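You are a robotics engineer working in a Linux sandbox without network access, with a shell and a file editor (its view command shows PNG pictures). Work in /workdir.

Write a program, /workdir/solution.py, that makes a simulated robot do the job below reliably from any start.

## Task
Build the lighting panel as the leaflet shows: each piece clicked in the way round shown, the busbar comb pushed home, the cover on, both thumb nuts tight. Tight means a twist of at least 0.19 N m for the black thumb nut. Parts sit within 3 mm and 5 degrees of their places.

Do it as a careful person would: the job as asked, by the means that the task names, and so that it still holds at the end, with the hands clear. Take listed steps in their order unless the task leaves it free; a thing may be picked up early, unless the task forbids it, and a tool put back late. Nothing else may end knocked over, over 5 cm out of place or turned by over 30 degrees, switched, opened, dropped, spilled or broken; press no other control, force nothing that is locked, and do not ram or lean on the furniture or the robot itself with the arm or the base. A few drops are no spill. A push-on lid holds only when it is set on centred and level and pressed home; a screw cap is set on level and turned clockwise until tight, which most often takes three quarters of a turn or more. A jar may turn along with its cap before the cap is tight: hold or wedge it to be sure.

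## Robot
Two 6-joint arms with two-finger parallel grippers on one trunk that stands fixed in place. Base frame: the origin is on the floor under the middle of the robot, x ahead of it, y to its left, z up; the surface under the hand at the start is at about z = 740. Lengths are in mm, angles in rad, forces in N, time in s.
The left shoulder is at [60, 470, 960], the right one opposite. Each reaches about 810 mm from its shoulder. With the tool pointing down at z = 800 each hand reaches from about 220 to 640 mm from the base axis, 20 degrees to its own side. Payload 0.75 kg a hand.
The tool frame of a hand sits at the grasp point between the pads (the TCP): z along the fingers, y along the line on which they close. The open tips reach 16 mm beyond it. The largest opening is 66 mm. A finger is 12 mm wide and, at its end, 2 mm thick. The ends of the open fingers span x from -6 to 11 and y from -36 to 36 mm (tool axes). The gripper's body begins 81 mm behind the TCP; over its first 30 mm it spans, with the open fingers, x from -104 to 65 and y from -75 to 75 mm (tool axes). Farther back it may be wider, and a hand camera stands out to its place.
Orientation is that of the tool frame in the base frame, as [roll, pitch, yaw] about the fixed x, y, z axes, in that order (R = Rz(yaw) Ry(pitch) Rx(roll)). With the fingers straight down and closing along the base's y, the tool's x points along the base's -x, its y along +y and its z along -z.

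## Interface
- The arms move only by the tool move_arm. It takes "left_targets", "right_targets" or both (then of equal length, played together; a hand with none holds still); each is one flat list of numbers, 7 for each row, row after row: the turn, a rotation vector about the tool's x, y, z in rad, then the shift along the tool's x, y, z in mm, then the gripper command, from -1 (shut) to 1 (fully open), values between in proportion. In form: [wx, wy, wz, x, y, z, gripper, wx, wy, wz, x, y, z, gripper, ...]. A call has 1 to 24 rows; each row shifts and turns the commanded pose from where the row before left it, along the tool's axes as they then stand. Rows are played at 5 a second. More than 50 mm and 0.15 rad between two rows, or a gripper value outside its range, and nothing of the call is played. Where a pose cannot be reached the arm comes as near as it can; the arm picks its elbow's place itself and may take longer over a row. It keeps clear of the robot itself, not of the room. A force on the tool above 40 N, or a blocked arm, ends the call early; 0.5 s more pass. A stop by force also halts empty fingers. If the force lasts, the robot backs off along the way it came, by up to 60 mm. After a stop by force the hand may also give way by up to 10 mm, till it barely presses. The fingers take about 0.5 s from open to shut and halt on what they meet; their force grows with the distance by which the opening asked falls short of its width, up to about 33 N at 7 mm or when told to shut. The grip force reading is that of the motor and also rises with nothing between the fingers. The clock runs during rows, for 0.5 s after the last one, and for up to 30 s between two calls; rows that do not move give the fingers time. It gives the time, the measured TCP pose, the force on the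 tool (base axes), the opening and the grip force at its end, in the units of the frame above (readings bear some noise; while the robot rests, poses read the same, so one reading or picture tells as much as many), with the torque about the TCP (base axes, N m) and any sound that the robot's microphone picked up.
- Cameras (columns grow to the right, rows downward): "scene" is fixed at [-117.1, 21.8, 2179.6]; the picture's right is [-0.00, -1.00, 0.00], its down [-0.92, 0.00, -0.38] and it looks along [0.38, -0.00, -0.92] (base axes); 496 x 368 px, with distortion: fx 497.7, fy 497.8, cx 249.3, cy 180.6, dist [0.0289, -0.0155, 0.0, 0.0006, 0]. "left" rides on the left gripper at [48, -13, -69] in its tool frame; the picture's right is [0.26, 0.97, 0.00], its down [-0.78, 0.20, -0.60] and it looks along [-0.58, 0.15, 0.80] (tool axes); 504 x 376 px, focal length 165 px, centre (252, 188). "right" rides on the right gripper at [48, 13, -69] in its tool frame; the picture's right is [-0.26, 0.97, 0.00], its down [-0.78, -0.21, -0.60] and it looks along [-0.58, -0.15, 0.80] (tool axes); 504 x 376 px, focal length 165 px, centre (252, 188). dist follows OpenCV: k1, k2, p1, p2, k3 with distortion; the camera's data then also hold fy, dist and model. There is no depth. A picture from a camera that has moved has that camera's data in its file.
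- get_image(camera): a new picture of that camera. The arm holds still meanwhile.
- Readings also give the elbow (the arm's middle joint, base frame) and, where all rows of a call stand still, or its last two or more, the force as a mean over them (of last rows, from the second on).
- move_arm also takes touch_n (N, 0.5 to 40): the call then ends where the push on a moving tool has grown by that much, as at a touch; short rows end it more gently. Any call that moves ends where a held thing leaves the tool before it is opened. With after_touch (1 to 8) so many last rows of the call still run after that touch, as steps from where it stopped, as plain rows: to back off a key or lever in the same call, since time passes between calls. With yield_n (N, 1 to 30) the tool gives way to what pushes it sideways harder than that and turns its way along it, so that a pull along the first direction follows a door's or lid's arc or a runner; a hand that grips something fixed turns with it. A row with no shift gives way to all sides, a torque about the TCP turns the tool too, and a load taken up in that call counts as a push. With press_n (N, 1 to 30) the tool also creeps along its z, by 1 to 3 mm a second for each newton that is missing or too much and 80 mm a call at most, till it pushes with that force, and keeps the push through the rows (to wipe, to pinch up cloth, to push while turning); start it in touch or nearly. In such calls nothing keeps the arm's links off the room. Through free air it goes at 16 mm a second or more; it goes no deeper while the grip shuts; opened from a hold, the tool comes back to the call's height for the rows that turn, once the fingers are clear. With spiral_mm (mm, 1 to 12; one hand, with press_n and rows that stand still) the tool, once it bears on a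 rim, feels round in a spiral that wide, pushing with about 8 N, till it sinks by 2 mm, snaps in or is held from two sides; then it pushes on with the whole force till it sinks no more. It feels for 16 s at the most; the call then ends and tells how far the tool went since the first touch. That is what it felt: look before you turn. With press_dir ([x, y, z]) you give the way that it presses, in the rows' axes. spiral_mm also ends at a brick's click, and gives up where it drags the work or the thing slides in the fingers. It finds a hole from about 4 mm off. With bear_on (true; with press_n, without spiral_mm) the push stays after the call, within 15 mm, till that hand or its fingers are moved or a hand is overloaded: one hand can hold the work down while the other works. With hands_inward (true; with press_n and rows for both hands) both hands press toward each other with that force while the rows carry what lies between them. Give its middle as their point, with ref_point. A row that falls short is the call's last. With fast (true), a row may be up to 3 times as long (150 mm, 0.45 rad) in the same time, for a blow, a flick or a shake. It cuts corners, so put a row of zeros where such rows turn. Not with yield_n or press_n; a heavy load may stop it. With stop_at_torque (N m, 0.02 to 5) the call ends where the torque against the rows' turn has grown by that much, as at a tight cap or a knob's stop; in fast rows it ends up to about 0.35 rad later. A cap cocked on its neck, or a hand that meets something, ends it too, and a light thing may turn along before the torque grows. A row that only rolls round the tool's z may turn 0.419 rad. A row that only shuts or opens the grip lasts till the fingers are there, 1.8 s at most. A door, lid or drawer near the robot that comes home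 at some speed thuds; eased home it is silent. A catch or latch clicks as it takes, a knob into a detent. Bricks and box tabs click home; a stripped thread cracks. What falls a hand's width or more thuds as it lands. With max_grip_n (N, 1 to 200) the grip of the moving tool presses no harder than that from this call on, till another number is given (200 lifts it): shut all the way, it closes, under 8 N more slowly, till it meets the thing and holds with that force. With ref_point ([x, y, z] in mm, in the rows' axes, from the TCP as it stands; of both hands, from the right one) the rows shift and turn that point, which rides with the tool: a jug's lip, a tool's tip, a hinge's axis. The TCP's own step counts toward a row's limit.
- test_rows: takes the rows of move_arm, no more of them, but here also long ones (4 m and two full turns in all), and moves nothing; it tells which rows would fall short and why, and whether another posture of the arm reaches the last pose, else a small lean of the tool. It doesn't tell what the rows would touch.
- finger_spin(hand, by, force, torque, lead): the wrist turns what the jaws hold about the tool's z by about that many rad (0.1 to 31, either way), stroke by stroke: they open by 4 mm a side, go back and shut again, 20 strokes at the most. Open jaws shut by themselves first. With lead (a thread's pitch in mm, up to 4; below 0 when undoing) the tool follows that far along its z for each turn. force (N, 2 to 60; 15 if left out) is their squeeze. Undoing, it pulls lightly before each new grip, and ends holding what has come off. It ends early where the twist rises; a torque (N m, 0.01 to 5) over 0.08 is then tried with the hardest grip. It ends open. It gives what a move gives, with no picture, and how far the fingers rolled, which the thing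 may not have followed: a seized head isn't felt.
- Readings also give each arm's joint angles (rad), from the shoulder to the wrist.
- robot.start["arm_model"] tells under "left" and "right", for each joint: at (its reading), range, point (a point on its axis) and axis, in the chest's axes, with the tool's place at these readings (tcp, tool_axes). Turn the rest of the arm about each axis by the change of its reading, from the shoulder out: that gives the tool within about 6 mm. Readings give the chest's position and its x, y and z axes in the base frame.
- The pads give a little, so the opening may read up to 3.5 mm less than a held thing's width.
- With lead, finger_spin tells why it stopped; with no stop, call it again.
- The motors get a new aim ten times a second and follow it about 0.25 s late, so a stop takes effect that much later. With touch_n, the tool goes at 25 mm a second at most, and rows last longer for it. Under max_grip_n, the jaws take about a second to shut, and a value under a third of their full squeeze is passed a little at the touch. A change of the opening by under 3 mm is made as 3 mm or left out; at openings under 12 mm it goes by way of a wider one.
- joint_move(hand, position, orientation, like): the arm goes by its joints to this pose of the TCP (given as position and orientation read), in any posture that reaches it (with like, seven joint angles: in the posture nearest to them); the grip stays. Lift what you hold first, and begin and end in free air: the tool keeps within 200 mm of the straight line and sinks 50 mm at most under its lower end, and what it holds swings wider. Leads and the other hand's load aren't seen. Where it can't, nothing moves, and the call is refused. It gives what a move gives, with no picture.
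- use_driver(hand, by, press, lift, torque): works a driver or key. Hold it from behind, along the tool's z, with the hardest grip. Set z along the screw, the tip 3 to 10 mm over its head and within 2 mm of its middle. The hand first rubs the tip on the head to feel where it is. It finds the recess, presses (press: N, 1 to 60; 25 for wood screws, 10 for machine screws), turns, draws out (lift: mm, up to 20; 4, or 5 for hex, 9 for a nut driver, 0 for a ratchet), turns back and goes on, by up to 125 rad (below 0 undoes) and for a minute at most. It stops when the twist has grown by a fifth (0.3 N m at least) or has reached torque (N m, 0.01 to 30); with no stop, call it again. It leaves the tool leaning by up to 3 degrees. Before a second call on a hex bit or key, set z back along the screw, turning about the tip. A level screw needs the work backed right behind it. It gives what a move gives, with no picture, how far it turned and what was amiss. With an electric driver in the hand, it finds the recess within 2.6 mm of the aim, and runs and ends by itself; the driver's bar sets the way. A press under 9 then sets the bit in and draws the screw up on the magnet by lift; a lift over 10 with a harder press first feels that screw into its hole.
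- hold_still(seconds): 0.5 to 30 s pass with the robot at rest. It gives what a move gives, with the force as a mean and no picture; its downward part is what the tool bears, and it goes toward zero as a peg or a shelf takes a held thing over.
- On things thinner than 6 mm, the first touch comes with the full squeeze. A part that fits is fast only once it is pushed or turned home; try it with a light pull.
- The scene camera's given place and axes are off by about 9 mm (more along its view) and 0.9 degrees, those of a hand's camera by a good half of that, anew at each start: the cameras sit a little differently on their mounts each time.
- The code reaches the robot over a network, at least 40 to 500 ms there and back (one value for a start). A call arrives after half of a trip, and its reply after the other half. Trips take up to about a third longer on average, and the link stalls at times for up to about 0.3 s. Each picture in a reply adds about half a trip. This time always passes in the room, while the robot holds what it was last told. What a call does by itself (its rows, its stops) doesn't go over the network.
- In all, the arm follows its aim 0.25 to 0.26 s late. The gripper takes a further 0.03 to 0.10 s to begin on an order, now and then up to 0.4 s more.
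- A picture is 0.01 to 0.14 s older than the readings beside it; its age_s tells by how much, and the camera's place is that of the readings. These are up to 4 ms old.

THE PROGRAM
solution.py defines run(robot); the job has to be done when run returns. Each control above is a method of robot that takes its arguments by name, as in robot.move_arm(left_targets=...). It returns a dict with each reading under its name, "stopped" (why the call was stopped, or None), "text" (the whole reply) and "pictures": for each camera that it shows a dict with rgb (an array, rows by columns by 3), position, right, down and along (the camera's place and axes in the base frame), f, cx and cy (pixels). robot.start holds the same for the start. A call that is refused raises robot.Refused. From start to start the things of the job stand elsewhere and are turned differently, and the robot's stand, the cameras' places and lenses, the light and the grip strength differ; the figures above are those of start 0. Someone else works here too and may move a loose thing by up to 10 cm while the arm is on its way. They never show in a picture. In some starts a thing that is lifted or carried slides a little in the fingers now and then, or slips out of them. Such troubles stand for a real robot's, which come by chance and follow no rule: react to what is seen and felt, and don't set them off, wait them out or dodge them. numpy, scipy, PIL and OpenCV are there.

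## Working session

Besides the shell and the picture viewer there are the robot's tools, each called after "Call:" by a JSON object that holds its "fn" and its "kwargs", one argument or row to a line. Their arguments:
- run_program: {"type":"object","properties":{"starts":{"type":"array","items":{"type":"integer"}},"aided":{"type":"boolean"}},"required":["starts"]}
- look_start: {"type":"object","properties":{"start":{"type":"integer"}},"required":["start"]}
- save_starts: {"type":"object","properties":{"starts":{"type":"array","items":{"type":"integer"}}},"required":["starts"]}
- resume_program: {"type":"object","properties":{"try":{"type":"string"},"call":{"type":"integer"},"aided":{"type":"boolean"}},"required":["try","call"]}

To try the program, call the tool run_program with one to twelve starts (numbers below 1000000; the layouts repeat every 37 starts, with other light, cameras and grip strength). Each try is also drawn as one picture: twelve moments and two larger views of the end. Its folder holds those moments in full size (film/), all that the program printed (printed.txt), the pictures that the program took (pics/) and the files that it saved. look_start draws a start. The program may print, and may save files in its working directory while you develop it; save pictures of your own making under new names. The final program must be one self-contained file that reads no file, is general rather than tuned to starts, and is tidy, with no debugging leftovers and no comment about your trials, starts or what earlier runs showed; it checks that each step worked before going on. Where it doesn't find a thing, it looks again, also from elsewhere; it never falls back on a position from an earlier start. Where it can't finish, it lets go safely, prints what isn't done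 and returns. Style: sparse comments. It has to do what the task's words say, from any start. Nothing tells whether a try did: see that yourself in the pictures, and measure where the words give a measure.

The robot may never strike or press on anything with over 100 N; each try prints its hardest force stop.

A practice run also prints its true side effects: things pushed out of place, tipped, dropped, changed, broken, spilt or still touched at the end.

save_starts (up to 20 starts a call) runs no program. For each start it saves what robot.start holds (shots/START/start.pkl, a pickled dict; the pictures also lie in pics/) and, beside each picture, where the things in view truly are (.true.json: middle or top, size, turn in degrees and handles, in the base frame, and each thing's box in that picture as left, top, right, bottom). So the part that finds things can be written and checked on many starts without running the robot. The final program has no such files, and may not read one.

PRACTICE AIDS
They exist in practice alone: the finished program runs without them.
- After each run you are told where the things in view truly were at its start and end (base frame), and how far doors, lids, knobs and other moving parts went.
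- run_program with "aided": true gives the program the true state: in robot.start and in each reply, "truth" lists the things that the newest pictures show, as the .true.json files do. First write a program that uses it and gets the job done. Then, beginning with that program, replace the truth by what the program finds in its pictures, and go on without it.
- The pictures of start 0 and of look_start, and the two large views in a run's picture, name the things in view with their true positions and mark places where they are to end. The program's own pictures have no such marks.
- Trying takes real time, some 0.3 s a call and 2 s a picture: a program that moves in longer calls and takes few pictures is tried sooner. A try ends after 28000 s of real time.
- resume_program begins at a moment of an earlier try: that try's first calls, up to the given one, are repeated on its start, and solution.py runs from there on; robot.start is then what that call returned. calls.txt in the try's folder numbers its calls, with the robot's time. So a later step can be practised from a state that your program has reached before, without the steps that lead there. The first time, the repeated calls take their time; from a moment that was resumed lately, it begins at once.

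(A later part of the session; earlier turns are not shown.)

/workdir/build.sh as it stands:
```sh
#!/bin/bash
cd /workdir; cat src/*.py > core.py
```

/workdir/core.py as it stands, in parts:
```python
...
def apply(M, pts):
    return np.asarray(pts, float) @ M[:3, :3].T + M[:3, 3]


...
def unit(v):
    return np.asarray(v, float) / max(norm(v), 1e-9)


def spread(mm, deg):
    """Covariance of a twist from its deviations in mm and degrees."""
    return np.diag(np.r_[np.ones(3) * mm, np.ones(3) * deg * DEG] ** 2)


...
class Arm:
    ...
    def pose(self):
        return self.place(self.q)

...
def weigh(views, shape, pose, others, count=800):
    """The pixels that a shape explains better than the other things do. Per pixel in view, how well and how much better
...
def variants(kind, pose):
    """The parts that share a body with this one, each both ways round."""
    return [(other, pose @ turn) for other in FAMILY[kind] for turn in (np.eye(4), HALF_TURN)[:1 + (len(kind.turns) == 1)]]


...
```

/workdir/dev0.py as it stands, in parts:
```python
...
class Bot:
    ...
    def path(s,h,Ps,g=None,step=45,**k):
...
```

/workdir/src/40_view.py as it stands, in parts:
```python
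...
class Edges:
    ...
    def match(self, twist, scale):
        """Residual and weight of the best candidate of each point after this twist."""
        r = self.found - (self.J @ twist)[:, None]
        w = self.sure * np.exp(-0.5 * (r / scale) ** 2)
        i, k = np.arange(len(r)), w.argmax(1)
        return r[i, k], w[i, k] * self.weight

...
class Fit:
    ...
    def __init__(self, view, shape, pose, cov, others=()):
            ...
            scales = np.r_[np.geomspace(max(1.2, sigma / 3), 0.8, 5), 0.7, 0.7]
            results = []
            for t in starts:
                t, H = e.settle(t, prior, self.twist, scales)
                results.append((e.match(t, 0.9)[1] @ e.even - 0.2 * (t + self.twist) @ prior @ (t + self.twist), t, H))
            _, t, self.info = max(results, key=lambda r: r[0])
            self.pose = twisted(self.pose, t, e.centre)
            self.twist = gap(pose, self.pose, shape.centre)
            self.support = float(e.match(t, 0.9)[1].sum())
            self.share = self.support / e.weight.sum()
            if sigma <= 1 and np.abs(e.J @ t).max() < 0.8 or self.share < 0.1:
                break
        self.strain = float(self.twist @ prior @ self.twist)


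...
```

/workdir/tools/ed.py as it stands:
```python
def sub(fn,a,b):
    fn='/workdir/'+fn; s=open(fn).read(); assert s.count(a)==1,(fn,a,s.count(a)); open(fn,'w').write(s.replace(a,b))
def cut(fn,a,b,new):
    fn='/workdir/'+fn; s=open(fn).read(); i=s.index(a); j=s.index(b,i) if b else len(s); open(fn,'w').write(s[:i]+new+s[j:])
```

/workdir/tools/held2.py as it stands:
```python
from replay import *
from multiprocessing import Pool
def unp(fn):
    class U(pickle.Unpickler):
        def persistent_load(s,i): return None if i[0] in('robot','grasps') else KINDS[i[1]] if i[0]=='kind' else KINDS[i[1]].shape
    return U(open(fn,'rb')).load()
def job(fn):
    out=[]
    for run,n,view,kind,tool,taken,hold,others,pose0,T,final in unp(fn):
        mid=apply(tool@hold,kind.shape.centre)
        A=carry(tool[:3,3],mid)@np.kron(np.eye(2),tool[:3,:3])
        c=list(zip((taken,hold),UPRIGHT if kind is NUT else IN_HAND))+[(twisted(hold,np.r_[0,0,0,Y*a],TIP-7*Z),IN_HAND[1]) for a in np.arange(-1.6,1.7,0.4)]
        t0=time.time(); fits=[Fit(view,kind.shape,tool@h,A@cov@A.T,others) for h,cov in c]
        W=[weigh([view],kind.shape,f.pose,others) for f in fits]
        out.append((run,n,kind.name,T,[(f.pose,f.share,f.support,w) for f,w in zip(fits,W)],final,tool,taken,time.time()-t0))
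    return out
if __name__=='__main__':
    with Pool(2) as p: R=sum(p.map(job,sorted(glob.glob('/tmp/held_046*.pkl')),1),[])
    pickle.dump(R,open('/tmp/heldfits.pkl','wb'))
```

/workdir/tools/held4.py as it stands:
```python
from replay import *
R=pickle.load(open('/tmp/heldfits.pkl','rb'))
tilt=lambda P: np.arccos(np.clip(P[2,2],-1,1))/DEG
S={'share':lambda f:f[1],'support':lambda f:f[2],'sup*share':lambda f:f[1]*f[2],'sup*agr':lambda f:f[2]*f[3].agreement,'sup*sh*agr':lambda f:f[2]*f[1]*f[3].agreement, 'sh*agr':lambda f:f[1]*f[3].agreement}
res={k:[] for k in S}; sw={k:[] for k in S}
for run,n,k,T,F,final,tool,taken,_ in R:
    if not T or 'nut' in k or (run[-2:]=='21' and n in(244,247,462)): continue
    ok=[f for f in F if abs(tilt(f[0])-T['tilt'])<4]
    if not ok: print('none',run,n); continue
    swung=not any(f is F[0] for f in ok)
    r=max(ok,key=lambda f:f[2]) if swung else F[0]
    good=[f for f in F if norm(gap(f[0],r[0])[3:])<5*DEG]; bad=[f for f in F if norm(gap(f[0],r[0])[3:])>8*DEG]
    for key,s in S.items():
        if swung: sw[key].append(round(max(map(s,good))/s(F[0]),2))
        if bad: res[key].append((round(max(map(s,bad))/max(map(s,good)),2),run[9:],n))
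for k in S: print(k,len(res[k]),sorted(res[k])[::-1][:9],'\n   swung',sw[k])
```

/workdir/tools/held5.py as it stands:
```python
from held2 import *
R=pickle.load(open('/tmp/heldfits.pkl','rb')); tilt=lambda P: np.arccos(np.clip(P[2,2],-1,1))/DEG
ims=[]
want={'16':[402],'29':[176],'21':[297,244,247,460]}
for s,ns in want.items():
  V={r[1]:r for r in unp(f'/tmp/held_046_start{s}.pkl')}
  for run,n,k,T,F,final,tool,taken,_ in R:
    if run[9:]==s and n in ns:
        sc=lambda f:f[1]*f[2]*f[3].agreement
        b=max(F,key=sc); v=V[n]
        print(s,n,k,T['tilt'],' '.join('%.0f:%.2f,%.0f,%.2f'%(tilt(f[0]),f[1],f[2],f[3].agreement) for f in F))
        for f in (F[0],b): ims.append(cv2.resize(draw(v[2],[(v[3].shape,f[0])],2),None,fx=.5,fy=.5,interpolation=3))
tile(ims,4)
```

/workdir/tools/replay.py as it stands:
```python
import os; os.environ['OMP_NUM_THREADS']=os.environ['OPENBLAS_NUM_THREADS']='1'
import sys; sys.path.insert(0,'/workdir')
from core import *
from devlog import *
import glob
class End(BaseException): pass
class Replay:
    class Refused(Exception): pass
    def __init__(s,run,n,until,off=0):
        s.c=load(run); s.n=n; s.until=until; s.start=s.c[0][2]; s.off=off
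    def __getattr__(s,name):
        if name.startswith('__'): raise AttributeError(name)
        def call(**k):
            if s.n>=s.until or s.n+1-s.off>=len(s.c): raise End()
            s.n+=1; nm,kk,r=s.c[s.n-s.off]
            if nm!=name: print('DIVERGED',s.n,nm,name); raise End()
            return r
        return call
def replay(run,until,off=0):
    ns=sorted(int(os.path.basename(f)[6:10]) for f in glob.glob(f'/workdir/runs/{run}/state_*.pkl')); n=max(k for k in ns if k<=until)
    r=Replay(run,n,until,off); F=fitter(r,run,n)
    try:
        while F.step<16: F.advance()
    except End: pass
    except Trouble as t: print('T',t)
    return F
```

View /workdir/v/a.png

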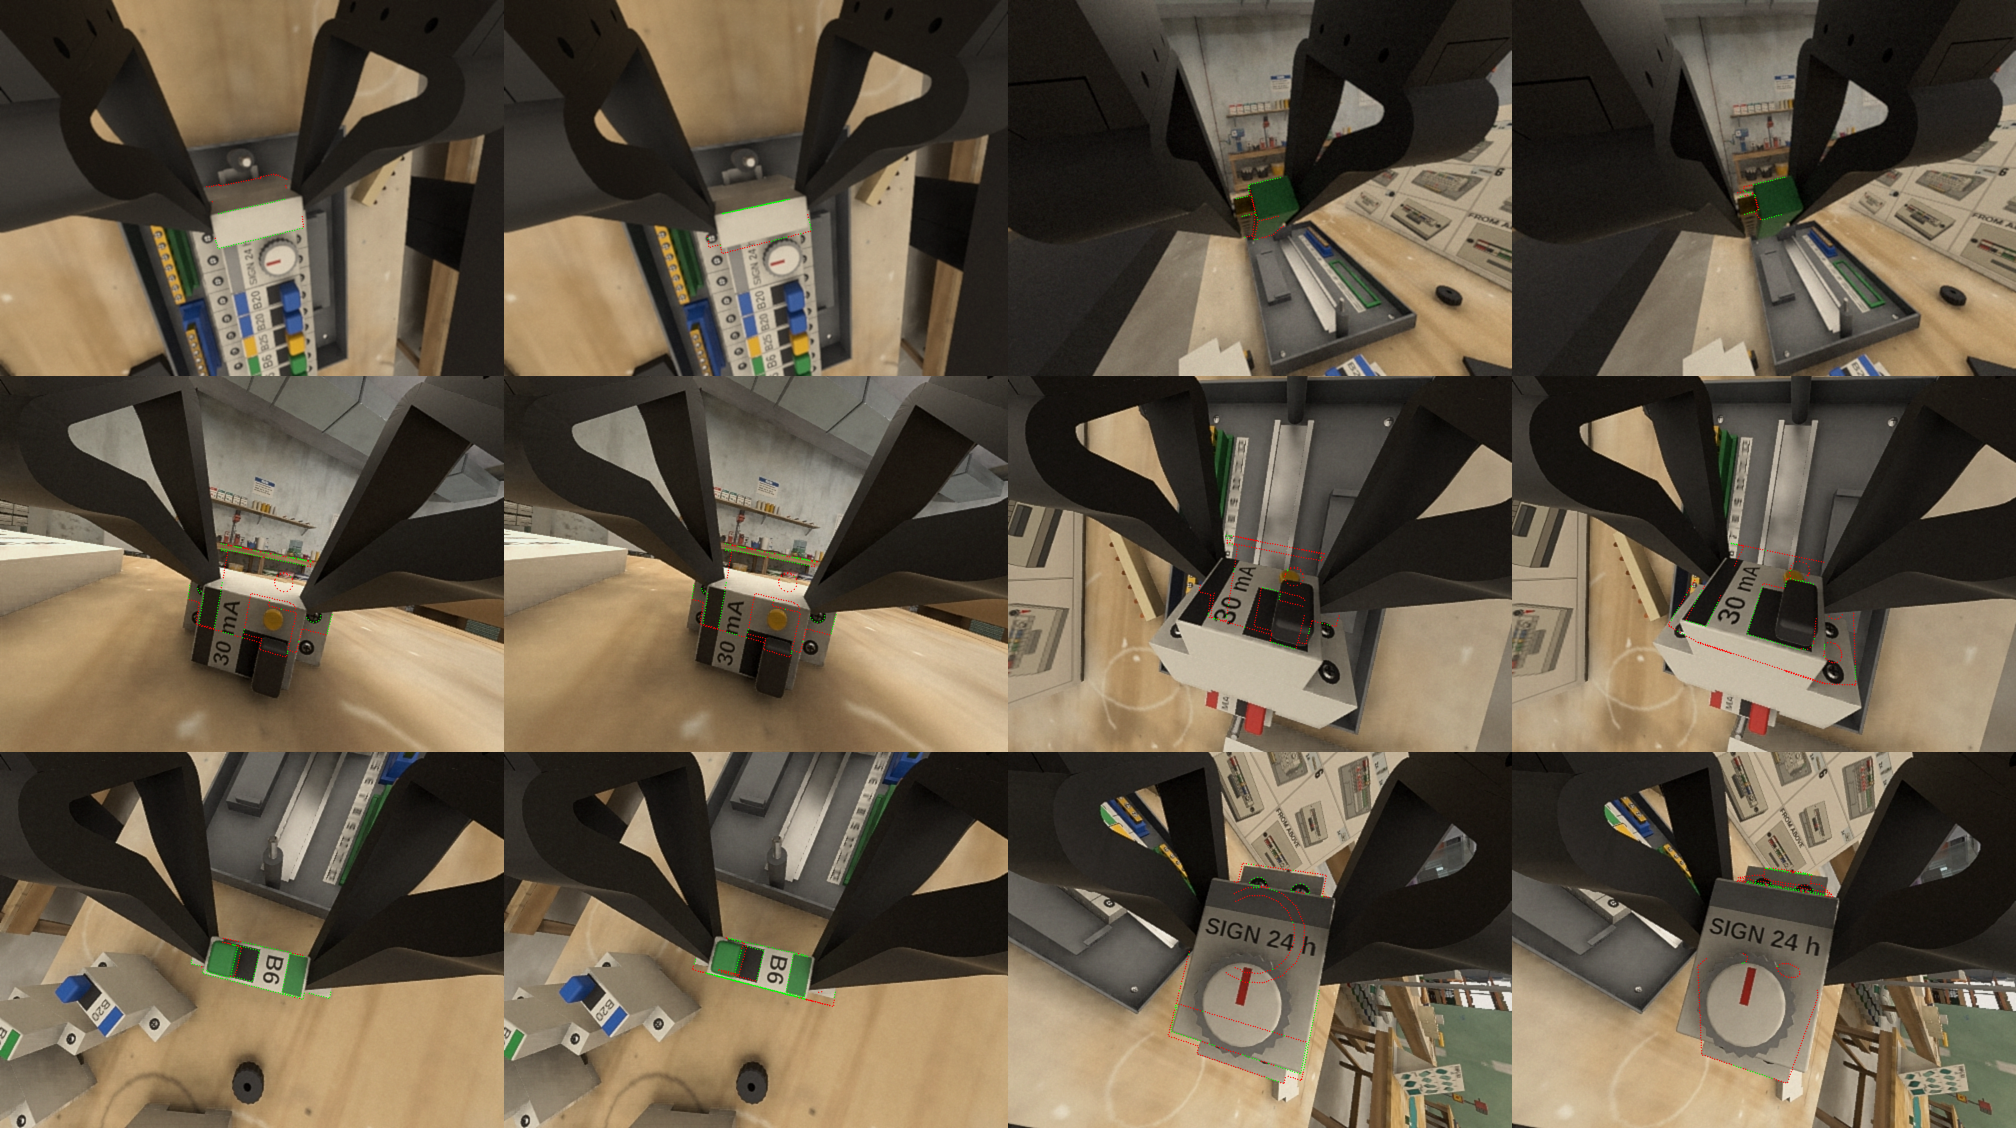

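```bash
cd /workdir && sed -n 78,152p src/40_view.py; sed -n 1,40p src/45_hand.py
```

```text
        for plane in ([1, 0, w], [-1, 0, w], [0, 1, h], [0, -1, h]):
            da, db = a @ plane, b @ plane
            cut = da / np.where(da == db, 1e-9, da - db)
            lo = np.where(da < 0, np.where(db < 0, 2, np.maximum(lo, cut)), lo)
            hi = np.where(db < 0, np.minimum(hi, cut), hi)
        k = np.flatnonzero(hi > lo)
        za, zb = (np.maximum(a[k, 2] + s[k] * (b - a)[k, 2], 1) for s in (lo, hi))
        pa, pb = ((a[k] + s[k, None] * (b - a)[k])[:, :2] / z[:, None] * view.f for s, z in ((lo, za), (hi, zb)))
        length = np.linalg.norm(pb - pa, axis=1)
        count = np.where(length > 0.5, np.maximum(np.rint(length / step), 1), 0).astype(int)
        j = np.repeat(np.arange(len(k)), count)
        s = (np.arange(len(j)) - np.repeat(np.cumsum(count) - count, count) + 0.5) / count[j]
        px = pa[j] + s[:, None] * (pb - pa)[j] + view.centre
        keep = view.free(px)
        j, s, px = j[keep], s[keep], px[keep]
        line = k[j]
        along = lo[line] + (hi - lo)[line] * s * za[j] / (s * za[j] + (1 - s) * zb[j])
        pts = lines[line, 0] + along[:, None] * (lines[line, 1] - lines[line, 0])
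        normal = (pb - pa)[j] @ [[0, 1], [-1, 0]] / length[j, None]
        z = (pts - eye) @ R[:, 2]
        things = [(shape, pose), *others]
        seen = np.flatnonzero(cast(things, eye, view.rays(px))[0] > z - 0.4)
        sides = cast(things, eye, view.rays(np.r_[px[seen] + 1.1 * normal[seen], px[seen] - 1.1 * normal[seen]]))
        plus, minus = sides[1].reshape(2, -1, 3)
        jump = (plus - minus) @ TINT.T
        strong = np.linalg.norm(jump, axis=1) > 14
        i = seen[strong]
        self.view, self.pts, self.px, self.normal = view, pts[i], px[i], normal[i]
        self.even = 1 / np.sqrt(1 + np.bincount(line[i], minlength=1)[line[i]] / 8)
        self.contrast = np.linalg.norm(jump[strong], axis=1)
        self.jump = jump[strong] / self.contrast[:, None]
        self.weight = np.minimum(length[j] / count[j] / 2.5, step / 2.5)[i] * np.minimum(self.contrast / 45, 1)
        self.weight *= np.where(self.pts[:, 2] < TABLE + 1.0, 0.5, 1)
        self.centre = apply(pose, shape.centre)
        m = np.c_[self.normal * view.f, -((self.px - view.centre) * self.normal).sum(1)] / z[i, None] @ R.T
        self.J = np.c_[m, np.cross(self.pts - self.centre, m)]

    def rate(self, d):
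        """From slopes of the tint across the edges: their size the expected way, and their likeness (0 to 1)."""
        g = np.einsum('n...c,nc->n...', d, self.jump)
        side = np.sqrt(np.maximum((d * d).sum(-1) - g * g, 0))
        s = np.maximum(g - 0.5 * side - 1.5, 0)
        return g, s / (s + (3 + 0.1 * self.contrast).reshape(-1, *[1] * (g.ndim - 1)))

    def scan(self, reach):
        """Finds the likely edges within reach (pixels) of each point."""
        offsets = np.arange(-reach - 2, reach + 3.0)
        px = self.px[:, None] + offsets[:, None] * self.normal[:, None]
        t = self.view.sample(px, self.view.tint)
        g, like = self.rate(t[:, 2:] - t[:, :-2])
        mid = g[:, 1:-1]
        peak = (mid >= g[:, :-2]) & (mid > g[:, 2:]) & self.view.free(px[:, 2:-2], 1)
        self.like = like[:, 1:-1] * peak
        best = np.argsort(-self.like, axis=1)[:, :4]
        sub = 0.5 * (g[:, :-2] - g[:, 2:]) / np.minimum(g[:, :-2] - 2 * mid + g[:, 2:], -1e-6)
        self.found = np.take_along_axis(offsets[2:-2] + np.clip(sub, -0.5, 0.5), best, 1)
        self.sure = np.take_along_axis(self.like, best, 1)

    def match(self, twist, scale):
        """Residual and weight of the best candidate of each point after this twist."""
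        r = self.found - (self.J @ twist)[:, None]
        w = self.sure * np.exp(-0.5 * (r / scale) ** 2)
        i, k = np.arange(len(r)), w.argmax(1)
        return r[i, k], w[i, k] * self.weight

    def settle(self, twist, prior, bias, scales):
        """Robust least squares from a first twist; prior is an information matrix about -bias."""
        for scale in scales:
            r, w = self.match(twist, scale)
            w = w * self.even
            H = self.J.T @ (self.J * (w / (2 * scale * scale))[:, None])
            twist = twist + np.linalg.solve(H + prior, self.J.T @ (w * r) / (2 * scale * scale) - prior @ (twist + bias))
        return twist, H


# ---------------------------------------------------------------- the hand and its camera
# Finger points are in tool axes, with y counted outward from the jaw.

BLADE = np.array([(8.6, 2.4, 15.4), (7, 0, 15.4), (-0.9, 0, 15.4), (-0.9, 2.4, 15.4), (-26, 7, -54), (21, 31, -52),
                  (-24, 31, -52), (17, 6, -57)])
HEEL = np.array([(x, y, z) for x, z in ((19, -39), (25, -47), (25, -58), (22, -75), (-22, -75), (-22, -60)) for y in (7, 30)])
OUTLINE = np.array([[(15.9, 17.42, -20), (8.57, 2.37, 15.36)], [(-0.85, -0.07, 15.3), (-22.93, 6.08, -45)],
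                    [(7.02, 0, 15.36), (-0.85, -0.07, 15.3)]])


def on_finger(pts, width, side):
    return (pts + Y * width / 2) * [1, side, 1]


def finger_points():
    z = np.array([15.4, 12, 8, 4, 0, -5, -10, -16, -23, -30, -38, -46, -55, -65, -75])
    x0, x1, y0, y1 = (np.interp(-z, [-15.4, 20, 45, 60, 81], v) for v in
                      ([-1.5, -14.5, -23, -26, -22], [8.6, 16, 23, 25, 22], [0, 3.5, 6, 7, 7], [2.6, 17.4, 28, 31, 30]))
    return np.concatenate([np.c_[x0 + a * (x1 - x0), y0 + b * (y1 - y0), z] for a in (0, 0.5, 1) for b in (0, 1)])


FINGER = finger_points()
PALM = Shape([(-25, 20, -75, 75, -100, -81, BLACK), (-104, -58, -23, 23, -136, -97, BLACK), (-60, -15, -23, 23, -145, -100, BLACK),
              (18, 66, -26, 26, -98, -72, BLACK), (-32, 32, -32, 32, -220, -115, BLACK)])
PALM_POINTS = skin(PALM, 16)
TIP = np.array([3.0, 0, 15.4])
BERTH = np.r_[np.tile(np.interp(-FINGER[:, 2], [-15.4, 10, 60], [0, 1.5, 4]), 2), np.full(len(PALM_POINTS), 7.0)]


def hand_points(width):
    return np.vstack([on_finger(FINGER, width, -1), on_finger(FINGER, width, 1), PALM_POINTS])


def hide_fingers(view, mount, width):
    for side, hull in itertools.product(BOTH, (BLADE, HEEL)):
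        q = apply(inv(mount), on_finger(hull, width, side))
        px = q[:, :2] / np.maximum(q[:, 2:], 2) * view.f + view.centre
        cv2.fillConvexPoly(view.hidden, cv2.convexHull(np.rint(px).astype(np.int32)), 1)
    view.hidden = cv2.dilate(view.hidden, np.ones((5, 5), np.uint8))
```

```bash
cd /workdir && python - <<'E'
import sys; sys.path.insert(0,'tools')
from ed import *
sub('src/40_view.py',"""            self.support = float(e.match(t, 0.9)[1].sum())
            self.share = self.support / e.weight.sum()
""","""            matched = e.match(t, 0.9)[1]
            cells = np.unique(np.rint(e.px / 2.5) @ [1, 1000], return_inverse=True)[1]
            self.share, self.support = matched.sum() / e.weight.sum(), (matched / np.bincount(cells)[cells]).sum()
""")
E
grep -n "support\|strain" src/*.py; ./build.sh; cd tools; sed -i 's/\[(twisted(hold,np.r_\[0,0,0,Y\*a\],TIP-7\*Z),IN_HAND\[1\]) for a in np.arange(-1.6,1.7,0.4)\]/[(twisted(hold,np.r_[-d*tool[2,:3]*[1,0,1],Y*a],TIP-7*Z),IN_HAND[1]) for d in (0,10,20) for a in np.arange(-1.6,1.7,0.4)]/' held2.py; time python held2.py; python held4.py | sed 's/np.float64//g'
```

```text
src/40_view.py:159:        self.pose, self.twist, self.info, self.share, self.support = pose, np.zeros(6), np.zeros((6, 6)), 0.0, 0.0
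src/40_view.py:164:                self.share = self.support = 0.0
src/40_view.py:186:            self.share, self.support = matched.sum() / e.weight.sum(), (matched / np.bincount(cells)[cells]).sum()
src/40_view.py:189:        self.strain = float(self.twist @ prior @ self.twist)
src/60_sight.py:87:    return max((f for f in fits if f.share > 0.35 and f.support > 150), key=lambda f: f.support, default=None)
src/70_bench.py:154:        fit = max((f for f in fits if f and f.share > 0.33), key=lambda f: f.support, default=None)
share 332 [((1.68), '4', 170), ((1.5), '21', 491), ((1.44), '16', 402), ((1.43), '21', 488), ((1.4), '21', 460), ((1.37), '16', 397), ((1.3), '21', 561), ((1.27), '4', 551), ((1.27), '29', 406)] 
   swung [(83.71), (1.22), (1.2), (1.13), (1.12), (1.13), (1.27), (1.24), (1.17), (1.16), (1.12), (0.99)]
support 332 [((1.77), '18', 501), ((1.67), '16', 397), ((1.56), '4', 170), ((1.45), '29', 814), ((1.43), '29', 738), ((1.42), '16', 402), ((1.34), '18', 504), ((1.33), '21', 541), ((1.28), '21', 537)] 
   swung [(71.38), (2.24), (2.19), (2.15), (2.19), (2.29), (2.34), (2.28), (2.33), (2.3), (2.15), (1.45)]
sup*share 332 [((2.63), '4', 170), ((1.24), '16', 402), ((1.17), '21', 561), ((1.08), '29', 738), ((1.06), '16', 397), ((1.05), '21', 541), ((1.05), '18', 501), ((1.02), '4', 117), ((1.02), '29', 814)] 
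   swung [(5974.75), (2.74), (2.63), (2.41), (2.45), (2.56), (2.95), (2.83), (2.73), (2.65), (2.37), (1.44)]
sup*agr 332 [((1.81), '4', 170), ((1.39), '16', 397), ((1.31), '29', 176), ((1.26), '18', 501), ((1.17), '18', 504), ((1.16), '21', 541), ((1.14), '29', 814), ((1.11), '16', 402), ((1.06), '16', 457)] 
   swung [(125.34), (2.76), (2.45), (2.65), (2.64), (2.83), (3.16), (2.91), (3.02), (2.96), (2.85), (1.74)]
sup*sh*agr 332 [((3.03), '4', 170), ((1.55), '29', 176), ((1.23), '16', 402), ((1.07), '29', 406), ((1.04), '29', 814), ((1.03), '4', 117), ((1.0), '21', 537), ((0.95), '16', 397), ((0.93), '4', 573)] 
   swung [(10491.53), (3.37), (2.95), (2.97), (2.94), (3.16), (4.01), (3.62), (3.53), (3.4), (3.14), (1.73)]
sh*agr 332 [((1.94), '4', 170), ((1.9), '29', 176), ((1.65), '21', 488), ((1.62), '21', 460), ((1.46), '21', 491), ((1.45), '16', 402), ((1.41), '29', 406), ((1.36), '16', 397), ((1.35), '4', 551)] 
   swung [(146.99), (1.5), (1.35), (1.4), (1.34), (1.39), (1.72), (1.59), (1.51), (1.48), (1.48), (1.2)]
real	2m57.440s
user	4m47.566s
sys	0m13.949s
```

```bash
cd /workdir/tools && sed -i "s/^want=.*/want={'4':[170],'21':[244,247,460,462]}/; s/print(s,n,k,T\['tilt'\],.*/print(s,n,k,T['tilt'],' '.join('%.0f:%.2f,%.0f,%.2f'%(tilt(f[0]),f[1],f[2],f[3].agreement) for f in F[:2]+sorted(F,key=sc)[::-1][:3]))/" held5.py && python held5.py
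```

```text
4 170 red main switch 90 91:0.20,50,0.78 90:0.72,156,0.94 90:0.73,155,0.94 90:0.72,156,0.94 90:0.72,156,0.94
21 244 black earth leakage trip 90 92:0.28,89,0.34 93:0.28,87,0.34 90:0.50,185,0.68 90:0.50,185,0.68 90:0.50,184,0.68
21 247 black earth leakage trip 56 5:0.11,30,0.31 26:0.26,79,0.42 39:0.21,84,0.55 26:0.26,79,0.42 26:0.26,79,0.42
21 460 grey time switch 50 51:0.21,85,0.53 50:0.18,69,0.50 48:0.26,118,0.46 49:0.25,114,0.49 50:0.21,87,0.54
21 462 grey time switch 90 1:0.39,71,0.38 1:0.42,84,0.38 1:0.42,84,0.38 1:0.42,84,0.38 1:0.41,83,0.38
```

View /workdir/v/a.png

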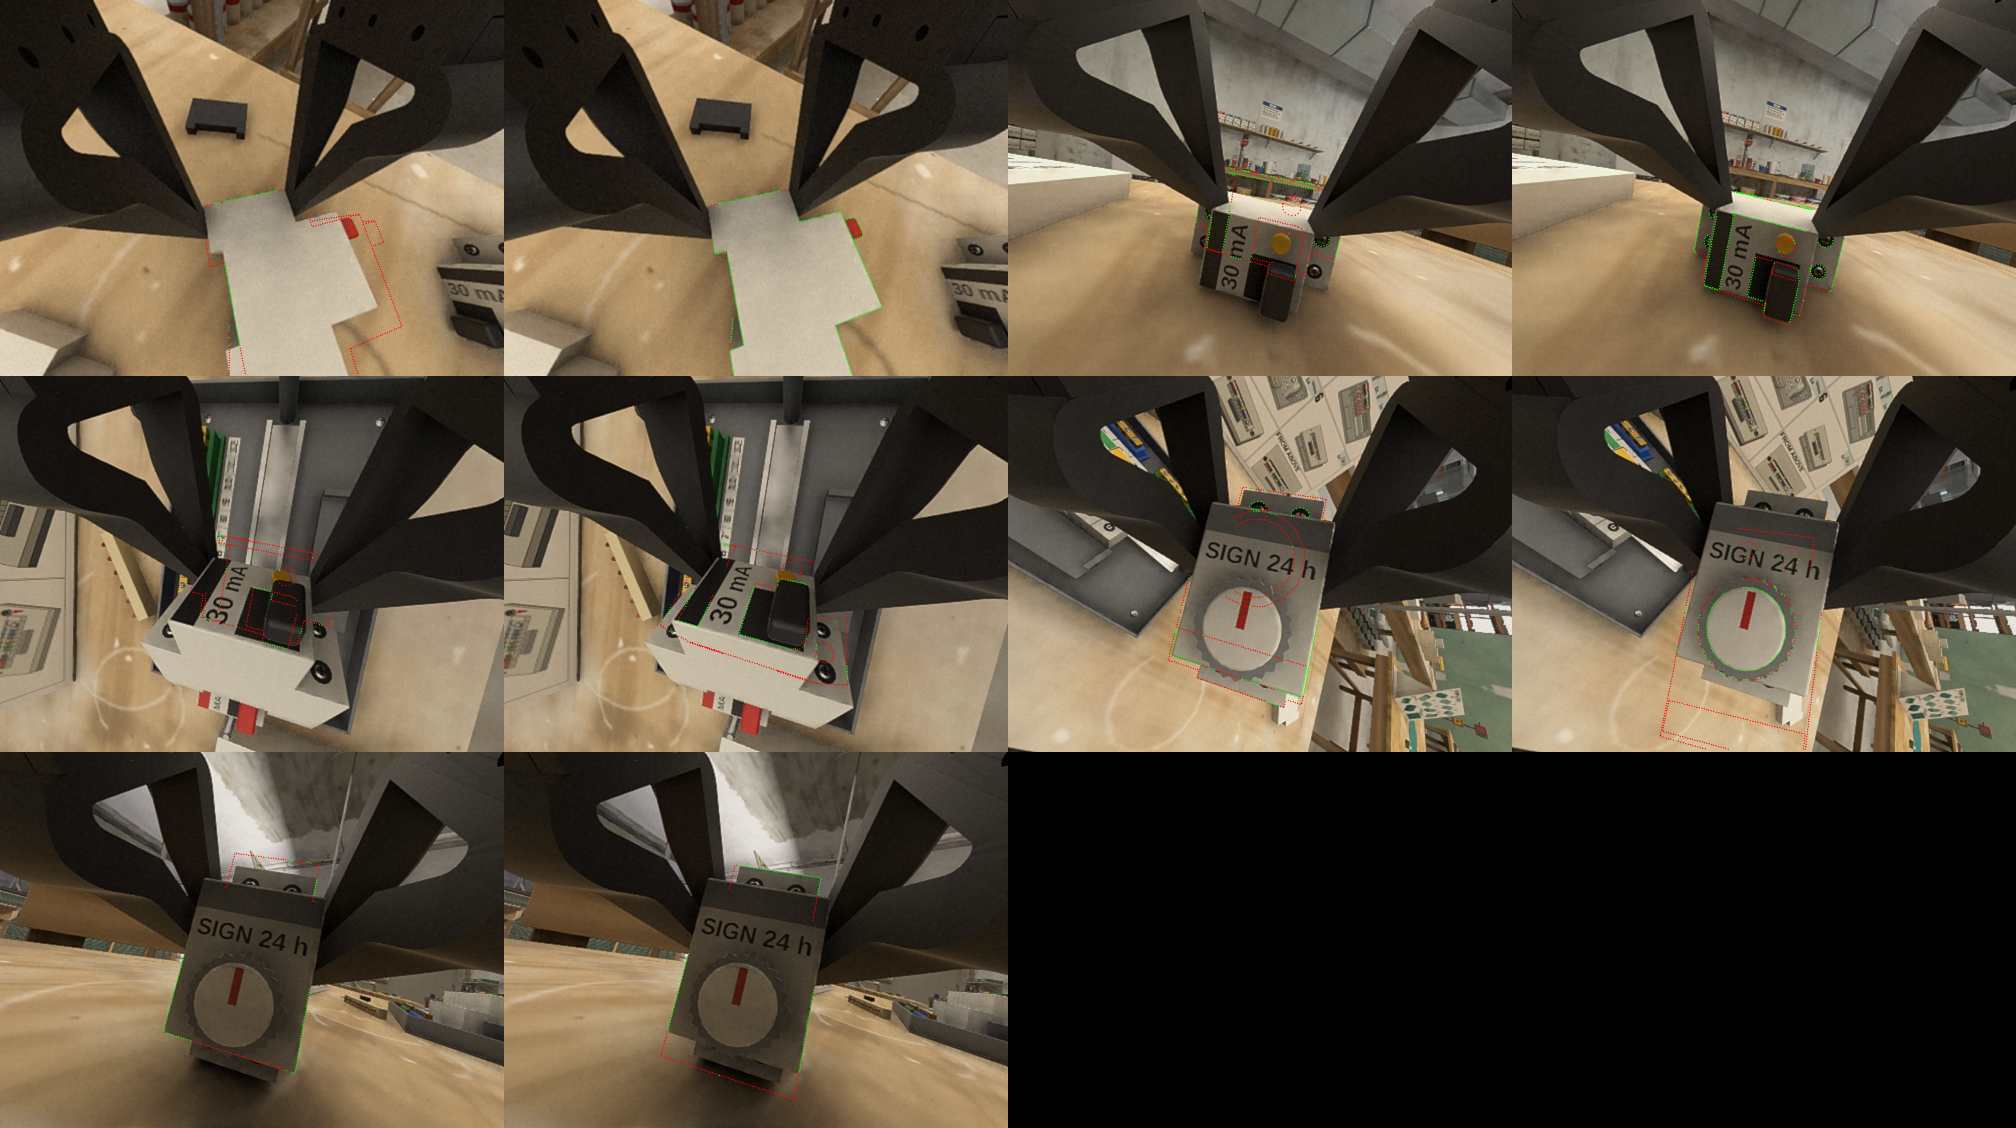

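```bash
cd /workdir && awk '/== step 9/,/== step 10/' runs/046_start21/log.txt | cut -c1-170 | grep -v "bear\|hover\|nudged" | head -40; for s in 4 16 18 29; do awk '/== step 9/,/== step 10/' runs/046_start$s/log.txt | grep "look\|held" | awk '{printf "%s ",$NF}'; echo; done
```

```text
 == step 9 grey time switch call 434 view 62 cpu 61
  takeR passL setL takeL fitL 254 cost 9.85 call 434 tilt 15.0 room 47.35
   look 0.8 [11274.6     0.9     0.9     1. ] [ 0.6  0.  -1.2 -0.1  0.1  0.1] 7.68
   in [ 0.6  0.3  1.  -0.2  0.4  0.3] width 43.5 44.0
   held 0.7 0.7 0.7 [9.2 8.8 7.7] [ 0.6 -0.4  0.3  0.2  0.1 -0.3] 43.5 383.41
  passL setL takeL fitL 157 cost 8.14 call 445 tilt 48.57 room 53.8
   held 0.7 0.7 0.7 [8.5 6.2 7. ] [-0.1 -0.1  0.1 -0.1  0.1  0.2] 43.2 457.51
   in [-0.7  0.1 -0.5  0.2 -0.2 -0.4] width 35.2 35.8
   held 0.21 0.18 0.36 [5.5 4.3 8.3] [ 15.3  -1.2  -5.2 -18.9  58.1 -66.5] 35.2 384.34
  setL takeL fitL 258 cost 5.16 call 460 tilt 60.23 room 63.3
   held 0.39 0.42 0.39 [3.8 0.5 8.2] [ 0.6  0.2 -0.7  0.5  1.   0.1] 35.2 367.01
   down 1 [ 9.4  1.7 17.  -1.3 -1.9  0.5] [-10.1  -1.9  20.8]
  takeL fitL 40 cost 0.28 call 467 tilt 2.34 room 43.26
   forget grey time switch [619.4 506.7 793.4]
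470: the grey time switch is not as it was.
  takeL setL takeL fitL 135 cost 4.98 call 476 tilt 45.0 room 86.37
   look 0.55 [3116.6    0.7    0.3    1. ] [-0.1  1.3  1.9 -0.5 -0.5  0.5] 247.56
   in [ 0.1 -1.   0.6  0.3 -0.2 -0.1] width 35.2 35.8
   held 0.38 0.38 0.38 [5.1 0.7 8.3] [-0.6  0.6 -0.3  1.5  0.7  0.3] 35.2 1373.05
  setL takeL fitL 258 cost 3.84 call 488 tilt 43.48 room 80.68
   held 0.43 0.43 0.43 [8.  7.6 8.3] [ 0.   0.  -0.3  1.2  0.3  0.3] 35.2 4082.39
   down 1 [-0.7  1.4  1.3  0.3  0.  -0. ] [-5.2 -2.1  3.1]
  takeL fitL 40 cost 0.26 call 496 tilt 0.0 room 47.69
   look 0.53 [3910.9    0.8    0.6    1. ] [-0.2 -1.4  0.8  0.1 -0.1 -0.6] 4082.39
   in [-0.3 -0.5  0.4 -0.   0.1 -0.2] width 44.2 45.0
   held 0.34 0.34 0.34 [6.3 2.8 8.4] [-0.3 -0.2  0.5 -0.  -0.1 -0.1] 44.2 4082.39
  fitL 258 cost 0.22 call 504 tilt 0.17 room 44.83
   held 0.53 0.54 0.53 [5.3 1.6 8.7] [ 0.2 -0.2 -6.6  0.1 -0.2  0. ] 44.2 4082.39
   panel 0.49 [-0.4  1.  -1.  -0.2 -0.   0.1] miss [11.1 -2.  10.6  0.1  0.6  0.1]
   held 0.61 0.61 0.61 [6.3 2.3 7. ] [ 0.   0.  -0.1  0.1 -0.  -0. ] 44.2 4082.39
   panel 0.48 [-0.4  0.9 -0.8 -0.2 -0.1 -0. ] miss [ 1.6  1.8 10.5 -0.8  1.3 -0.3]
 == step 10 white blanking piece call 524 view 74 cpu 83
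272.17 394.98 1158.01 1943.7 
362.84 822.23 1439.46 1851.81 1851.81 1851.81 1851.81 
58.16 196.41 329.51 402.43 172.47 869.51 1476.06 
70.21 70.21 70.21 151.8 414.89 701.28 917.78 
```

```bash
cd /workdir/tools && cat > held6.py <<'E'
from held2 import *
def job(fn):
    out=[]
    for run,n,view,kind,tool,taken,hold,others,pose0,T,final in unp(fn):
        if len(FAMILY[kind])==1 and kind is not COMB: continue
        front=unit(view.pose[:3,3]-apply(final,Z*68))@final[:3,2]
        V=variants(kind,final); i=[k for k,(kk,p) in enumerate(V) if kk is kind][0]
        g=np.array([weigh([view],k.shape,p,others,5000).gain for k,p in V])
        s=np.array([Fit(view,k.shape,p,spread(.5,.5),others).support for k,p in V])
        oth=[k for k in range(len(V)) if k//2!=i//2]
        out.append((kind.name[:9],run[9:],n,front,g[i]-g[i+1],s[i]-s[i+1],g[i]-max(g[oth],default=0),s[i]-max(s[oth],default=0),T and (T['yaw'],T['tilt']),round(np.arctan2(final[1,0],final[0,0])/DEG)))
    return out
if __name__=='__main__':
    with Pool(2) as p: R=sum(p.map(job,sorted(glob.glob('/tmp/held_046*.pkl')),1),[])
    pickle.dump(R,open('/tmp/votes.pkl','wb'))
    for k in sorted({r[0] for r in R}):
        for name,sel in (('front',lambda f:f>0.5),('side',lambda f:f<=0.5)):
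            A=np.array([r[4:8] for r in R if r[0]==k and sel(r[3])]).reshape(-1,4)
            if len(A): print(k,name,len(A),'|',' | '.join(str(np.percentile(A[:,j],[0,10,50]).round().astype(int)) for j in range(4)))
    for r in R:
        if r[0].startswith('grey'): print(r[1:3],np.round(r[3:8],1),r[8:])
E
python held6.py
```

```text
black ear front 17 | [ 706 1365 1971] | [17 44 59] | [-237 1121 1738] | [ 4  9 15]
black ear side 8 | [ -6  86 184] | [0 2 8] | [-465 -190   61] | [-4 -2  1]
blue brea front 44 | [ 680  789 1015] | [25 27 37] | [368 480 588] | [ 5  7 10]
blue brea side 9 | [170 204 380] | [ 3  9 18] | [ 73  81 148] | [2 3 5]
busbar co front 6 | [2503 2687 4931] | [ 80  89 102] | [ 904  913 4612] | [ 83  93 114]
busbar co side 9 | [1126 1514 4287] | [44 47 94] | [ 321  691 1732] | [ 54  56 101]
green bre front 24 | [ 882 1037 1207] | [35 38 43] | [529 562 654] | [11 12 16]
green bre side 6 | [575 646 730] | [32 33 36] | [248 255 298] | [11 11 12]
grey time front 16 | [-230  291  604] | [27 31 66] | [ 550  754 1346] | [17 24 54]
grey time side 11 | [-14   0  73] | [-3  0  0] | [-432 -428   40] | [-3 -2  0]
red main  front 21 | [1755 1818 2498] | [57 60 80] | [1312 1429 1933] | [27 33 46]
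red main  side 14 | [  0  20 355] | [-1  0  9] | [-266 -171   93] | [-4 -3  7]
yellow br front 17 | [ 753  985 1145] | [32 33 41] | [504 584 643] | [10 15 22]
yellow br side 5 | [467 480 826] | [13 21 33] | [240 251 410] | [ 7  8 15]
('16', 355) [   0.8  459.4   31.1 1063.    24.3] ((42.0, 89), 96)
('16', 358) [   0.8  617.2   86.3 2156.6   79.6] ((120.0, 1), 120)
('16', 370) [   0.8  597.3   60.3 1351.7   46.5] ((120.0, 1), 120)
('16', 373) [  0.8 469.7  61.9 797.6  48.9] ((-90.0, 0), -90)
('16', 376) [   0.8  569.7   68.  1123.9   51.2] ((-90.0, 1), -90)
('18', 435) [ -0.3 128.3   5.3 206.3   9. ] ((-37.0, 91), -34)
('18', 437) [ -0.3 133.1   3.8 191.4  10.2] ((-155.0, 89), -79)
('18', 454) [   1.  -230.    26.9  549.8   17.2] ((153.0, 90), -31)
('18', 457) [   1.   697.    64.6 2105.3   54.7] ((-91.0, 3), -90)
('18', 460) [   1.   606.5   64.  1753.3   53.3] ((-90.0, 0), -90)
('21', 445) [  -0.6    0.     0.  -427.8   -0. ] ((22.0, 91), -158)
('21', 449) [  -0.6    0.     0.  -431.8   -2.4] ((-72.0, 50), 109)
('21', 460) [-0.4 72.7 -3.3  6.5 -3.4] ((-72.0, 50), 108)
('21', 462) [ -0.5 -13.7  -0.1 -36.   -0. ] ((-151.0, 90), 30)
('21', 488) [   0.9 1125.5   48.3 4203.6   45.6] ((-151.0, 89), -151)
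('21', 491) [   0.9 2709.3  109.6 7638.1   95.5] ((30.0, 1), 30)
('21', 504) [   0.8  596.7   73.4 1157.4   69.7] ((29.0, 1), 29)
('21', 507) [   0.8  601.5   79.6 1074.4   66.8] ((-90.0, 1), -90)
('21', 512) [   0.8  686.2   86.1 1340.7   69. ] ((-90.0, 2), -90)
('29', 738) [-0.3  0.   0.  39.6 -0. ] ((23.0, 90), 28)
('29', 740) [-0.3  0.   0.  -5.4  0. ] ((-151.0, 89), -106)
('29', 755) [  0.1 263.1   8.6 180.7   2.8] ((72.0, 90), 46)
('29', 758) [  0.1 286.4  29.3 317.4  23.2] ((-90.0, 0), -90)
('29', 763) [  0.1 216.5  29.1 359.9  21.7] ((-90.0, 1), -90)
('4', 516) [  0.9 122.8  30.2 709.7  24.4] ((35.0, 90), 105)
('4', 519) [   0.9  763.    78.2 2478.9   68.6] ((-90.0, 1), -91)
('4', 522) [   0.9  785.7   83.  2355.6   75.1] ((-90.0, 0), -91)
```

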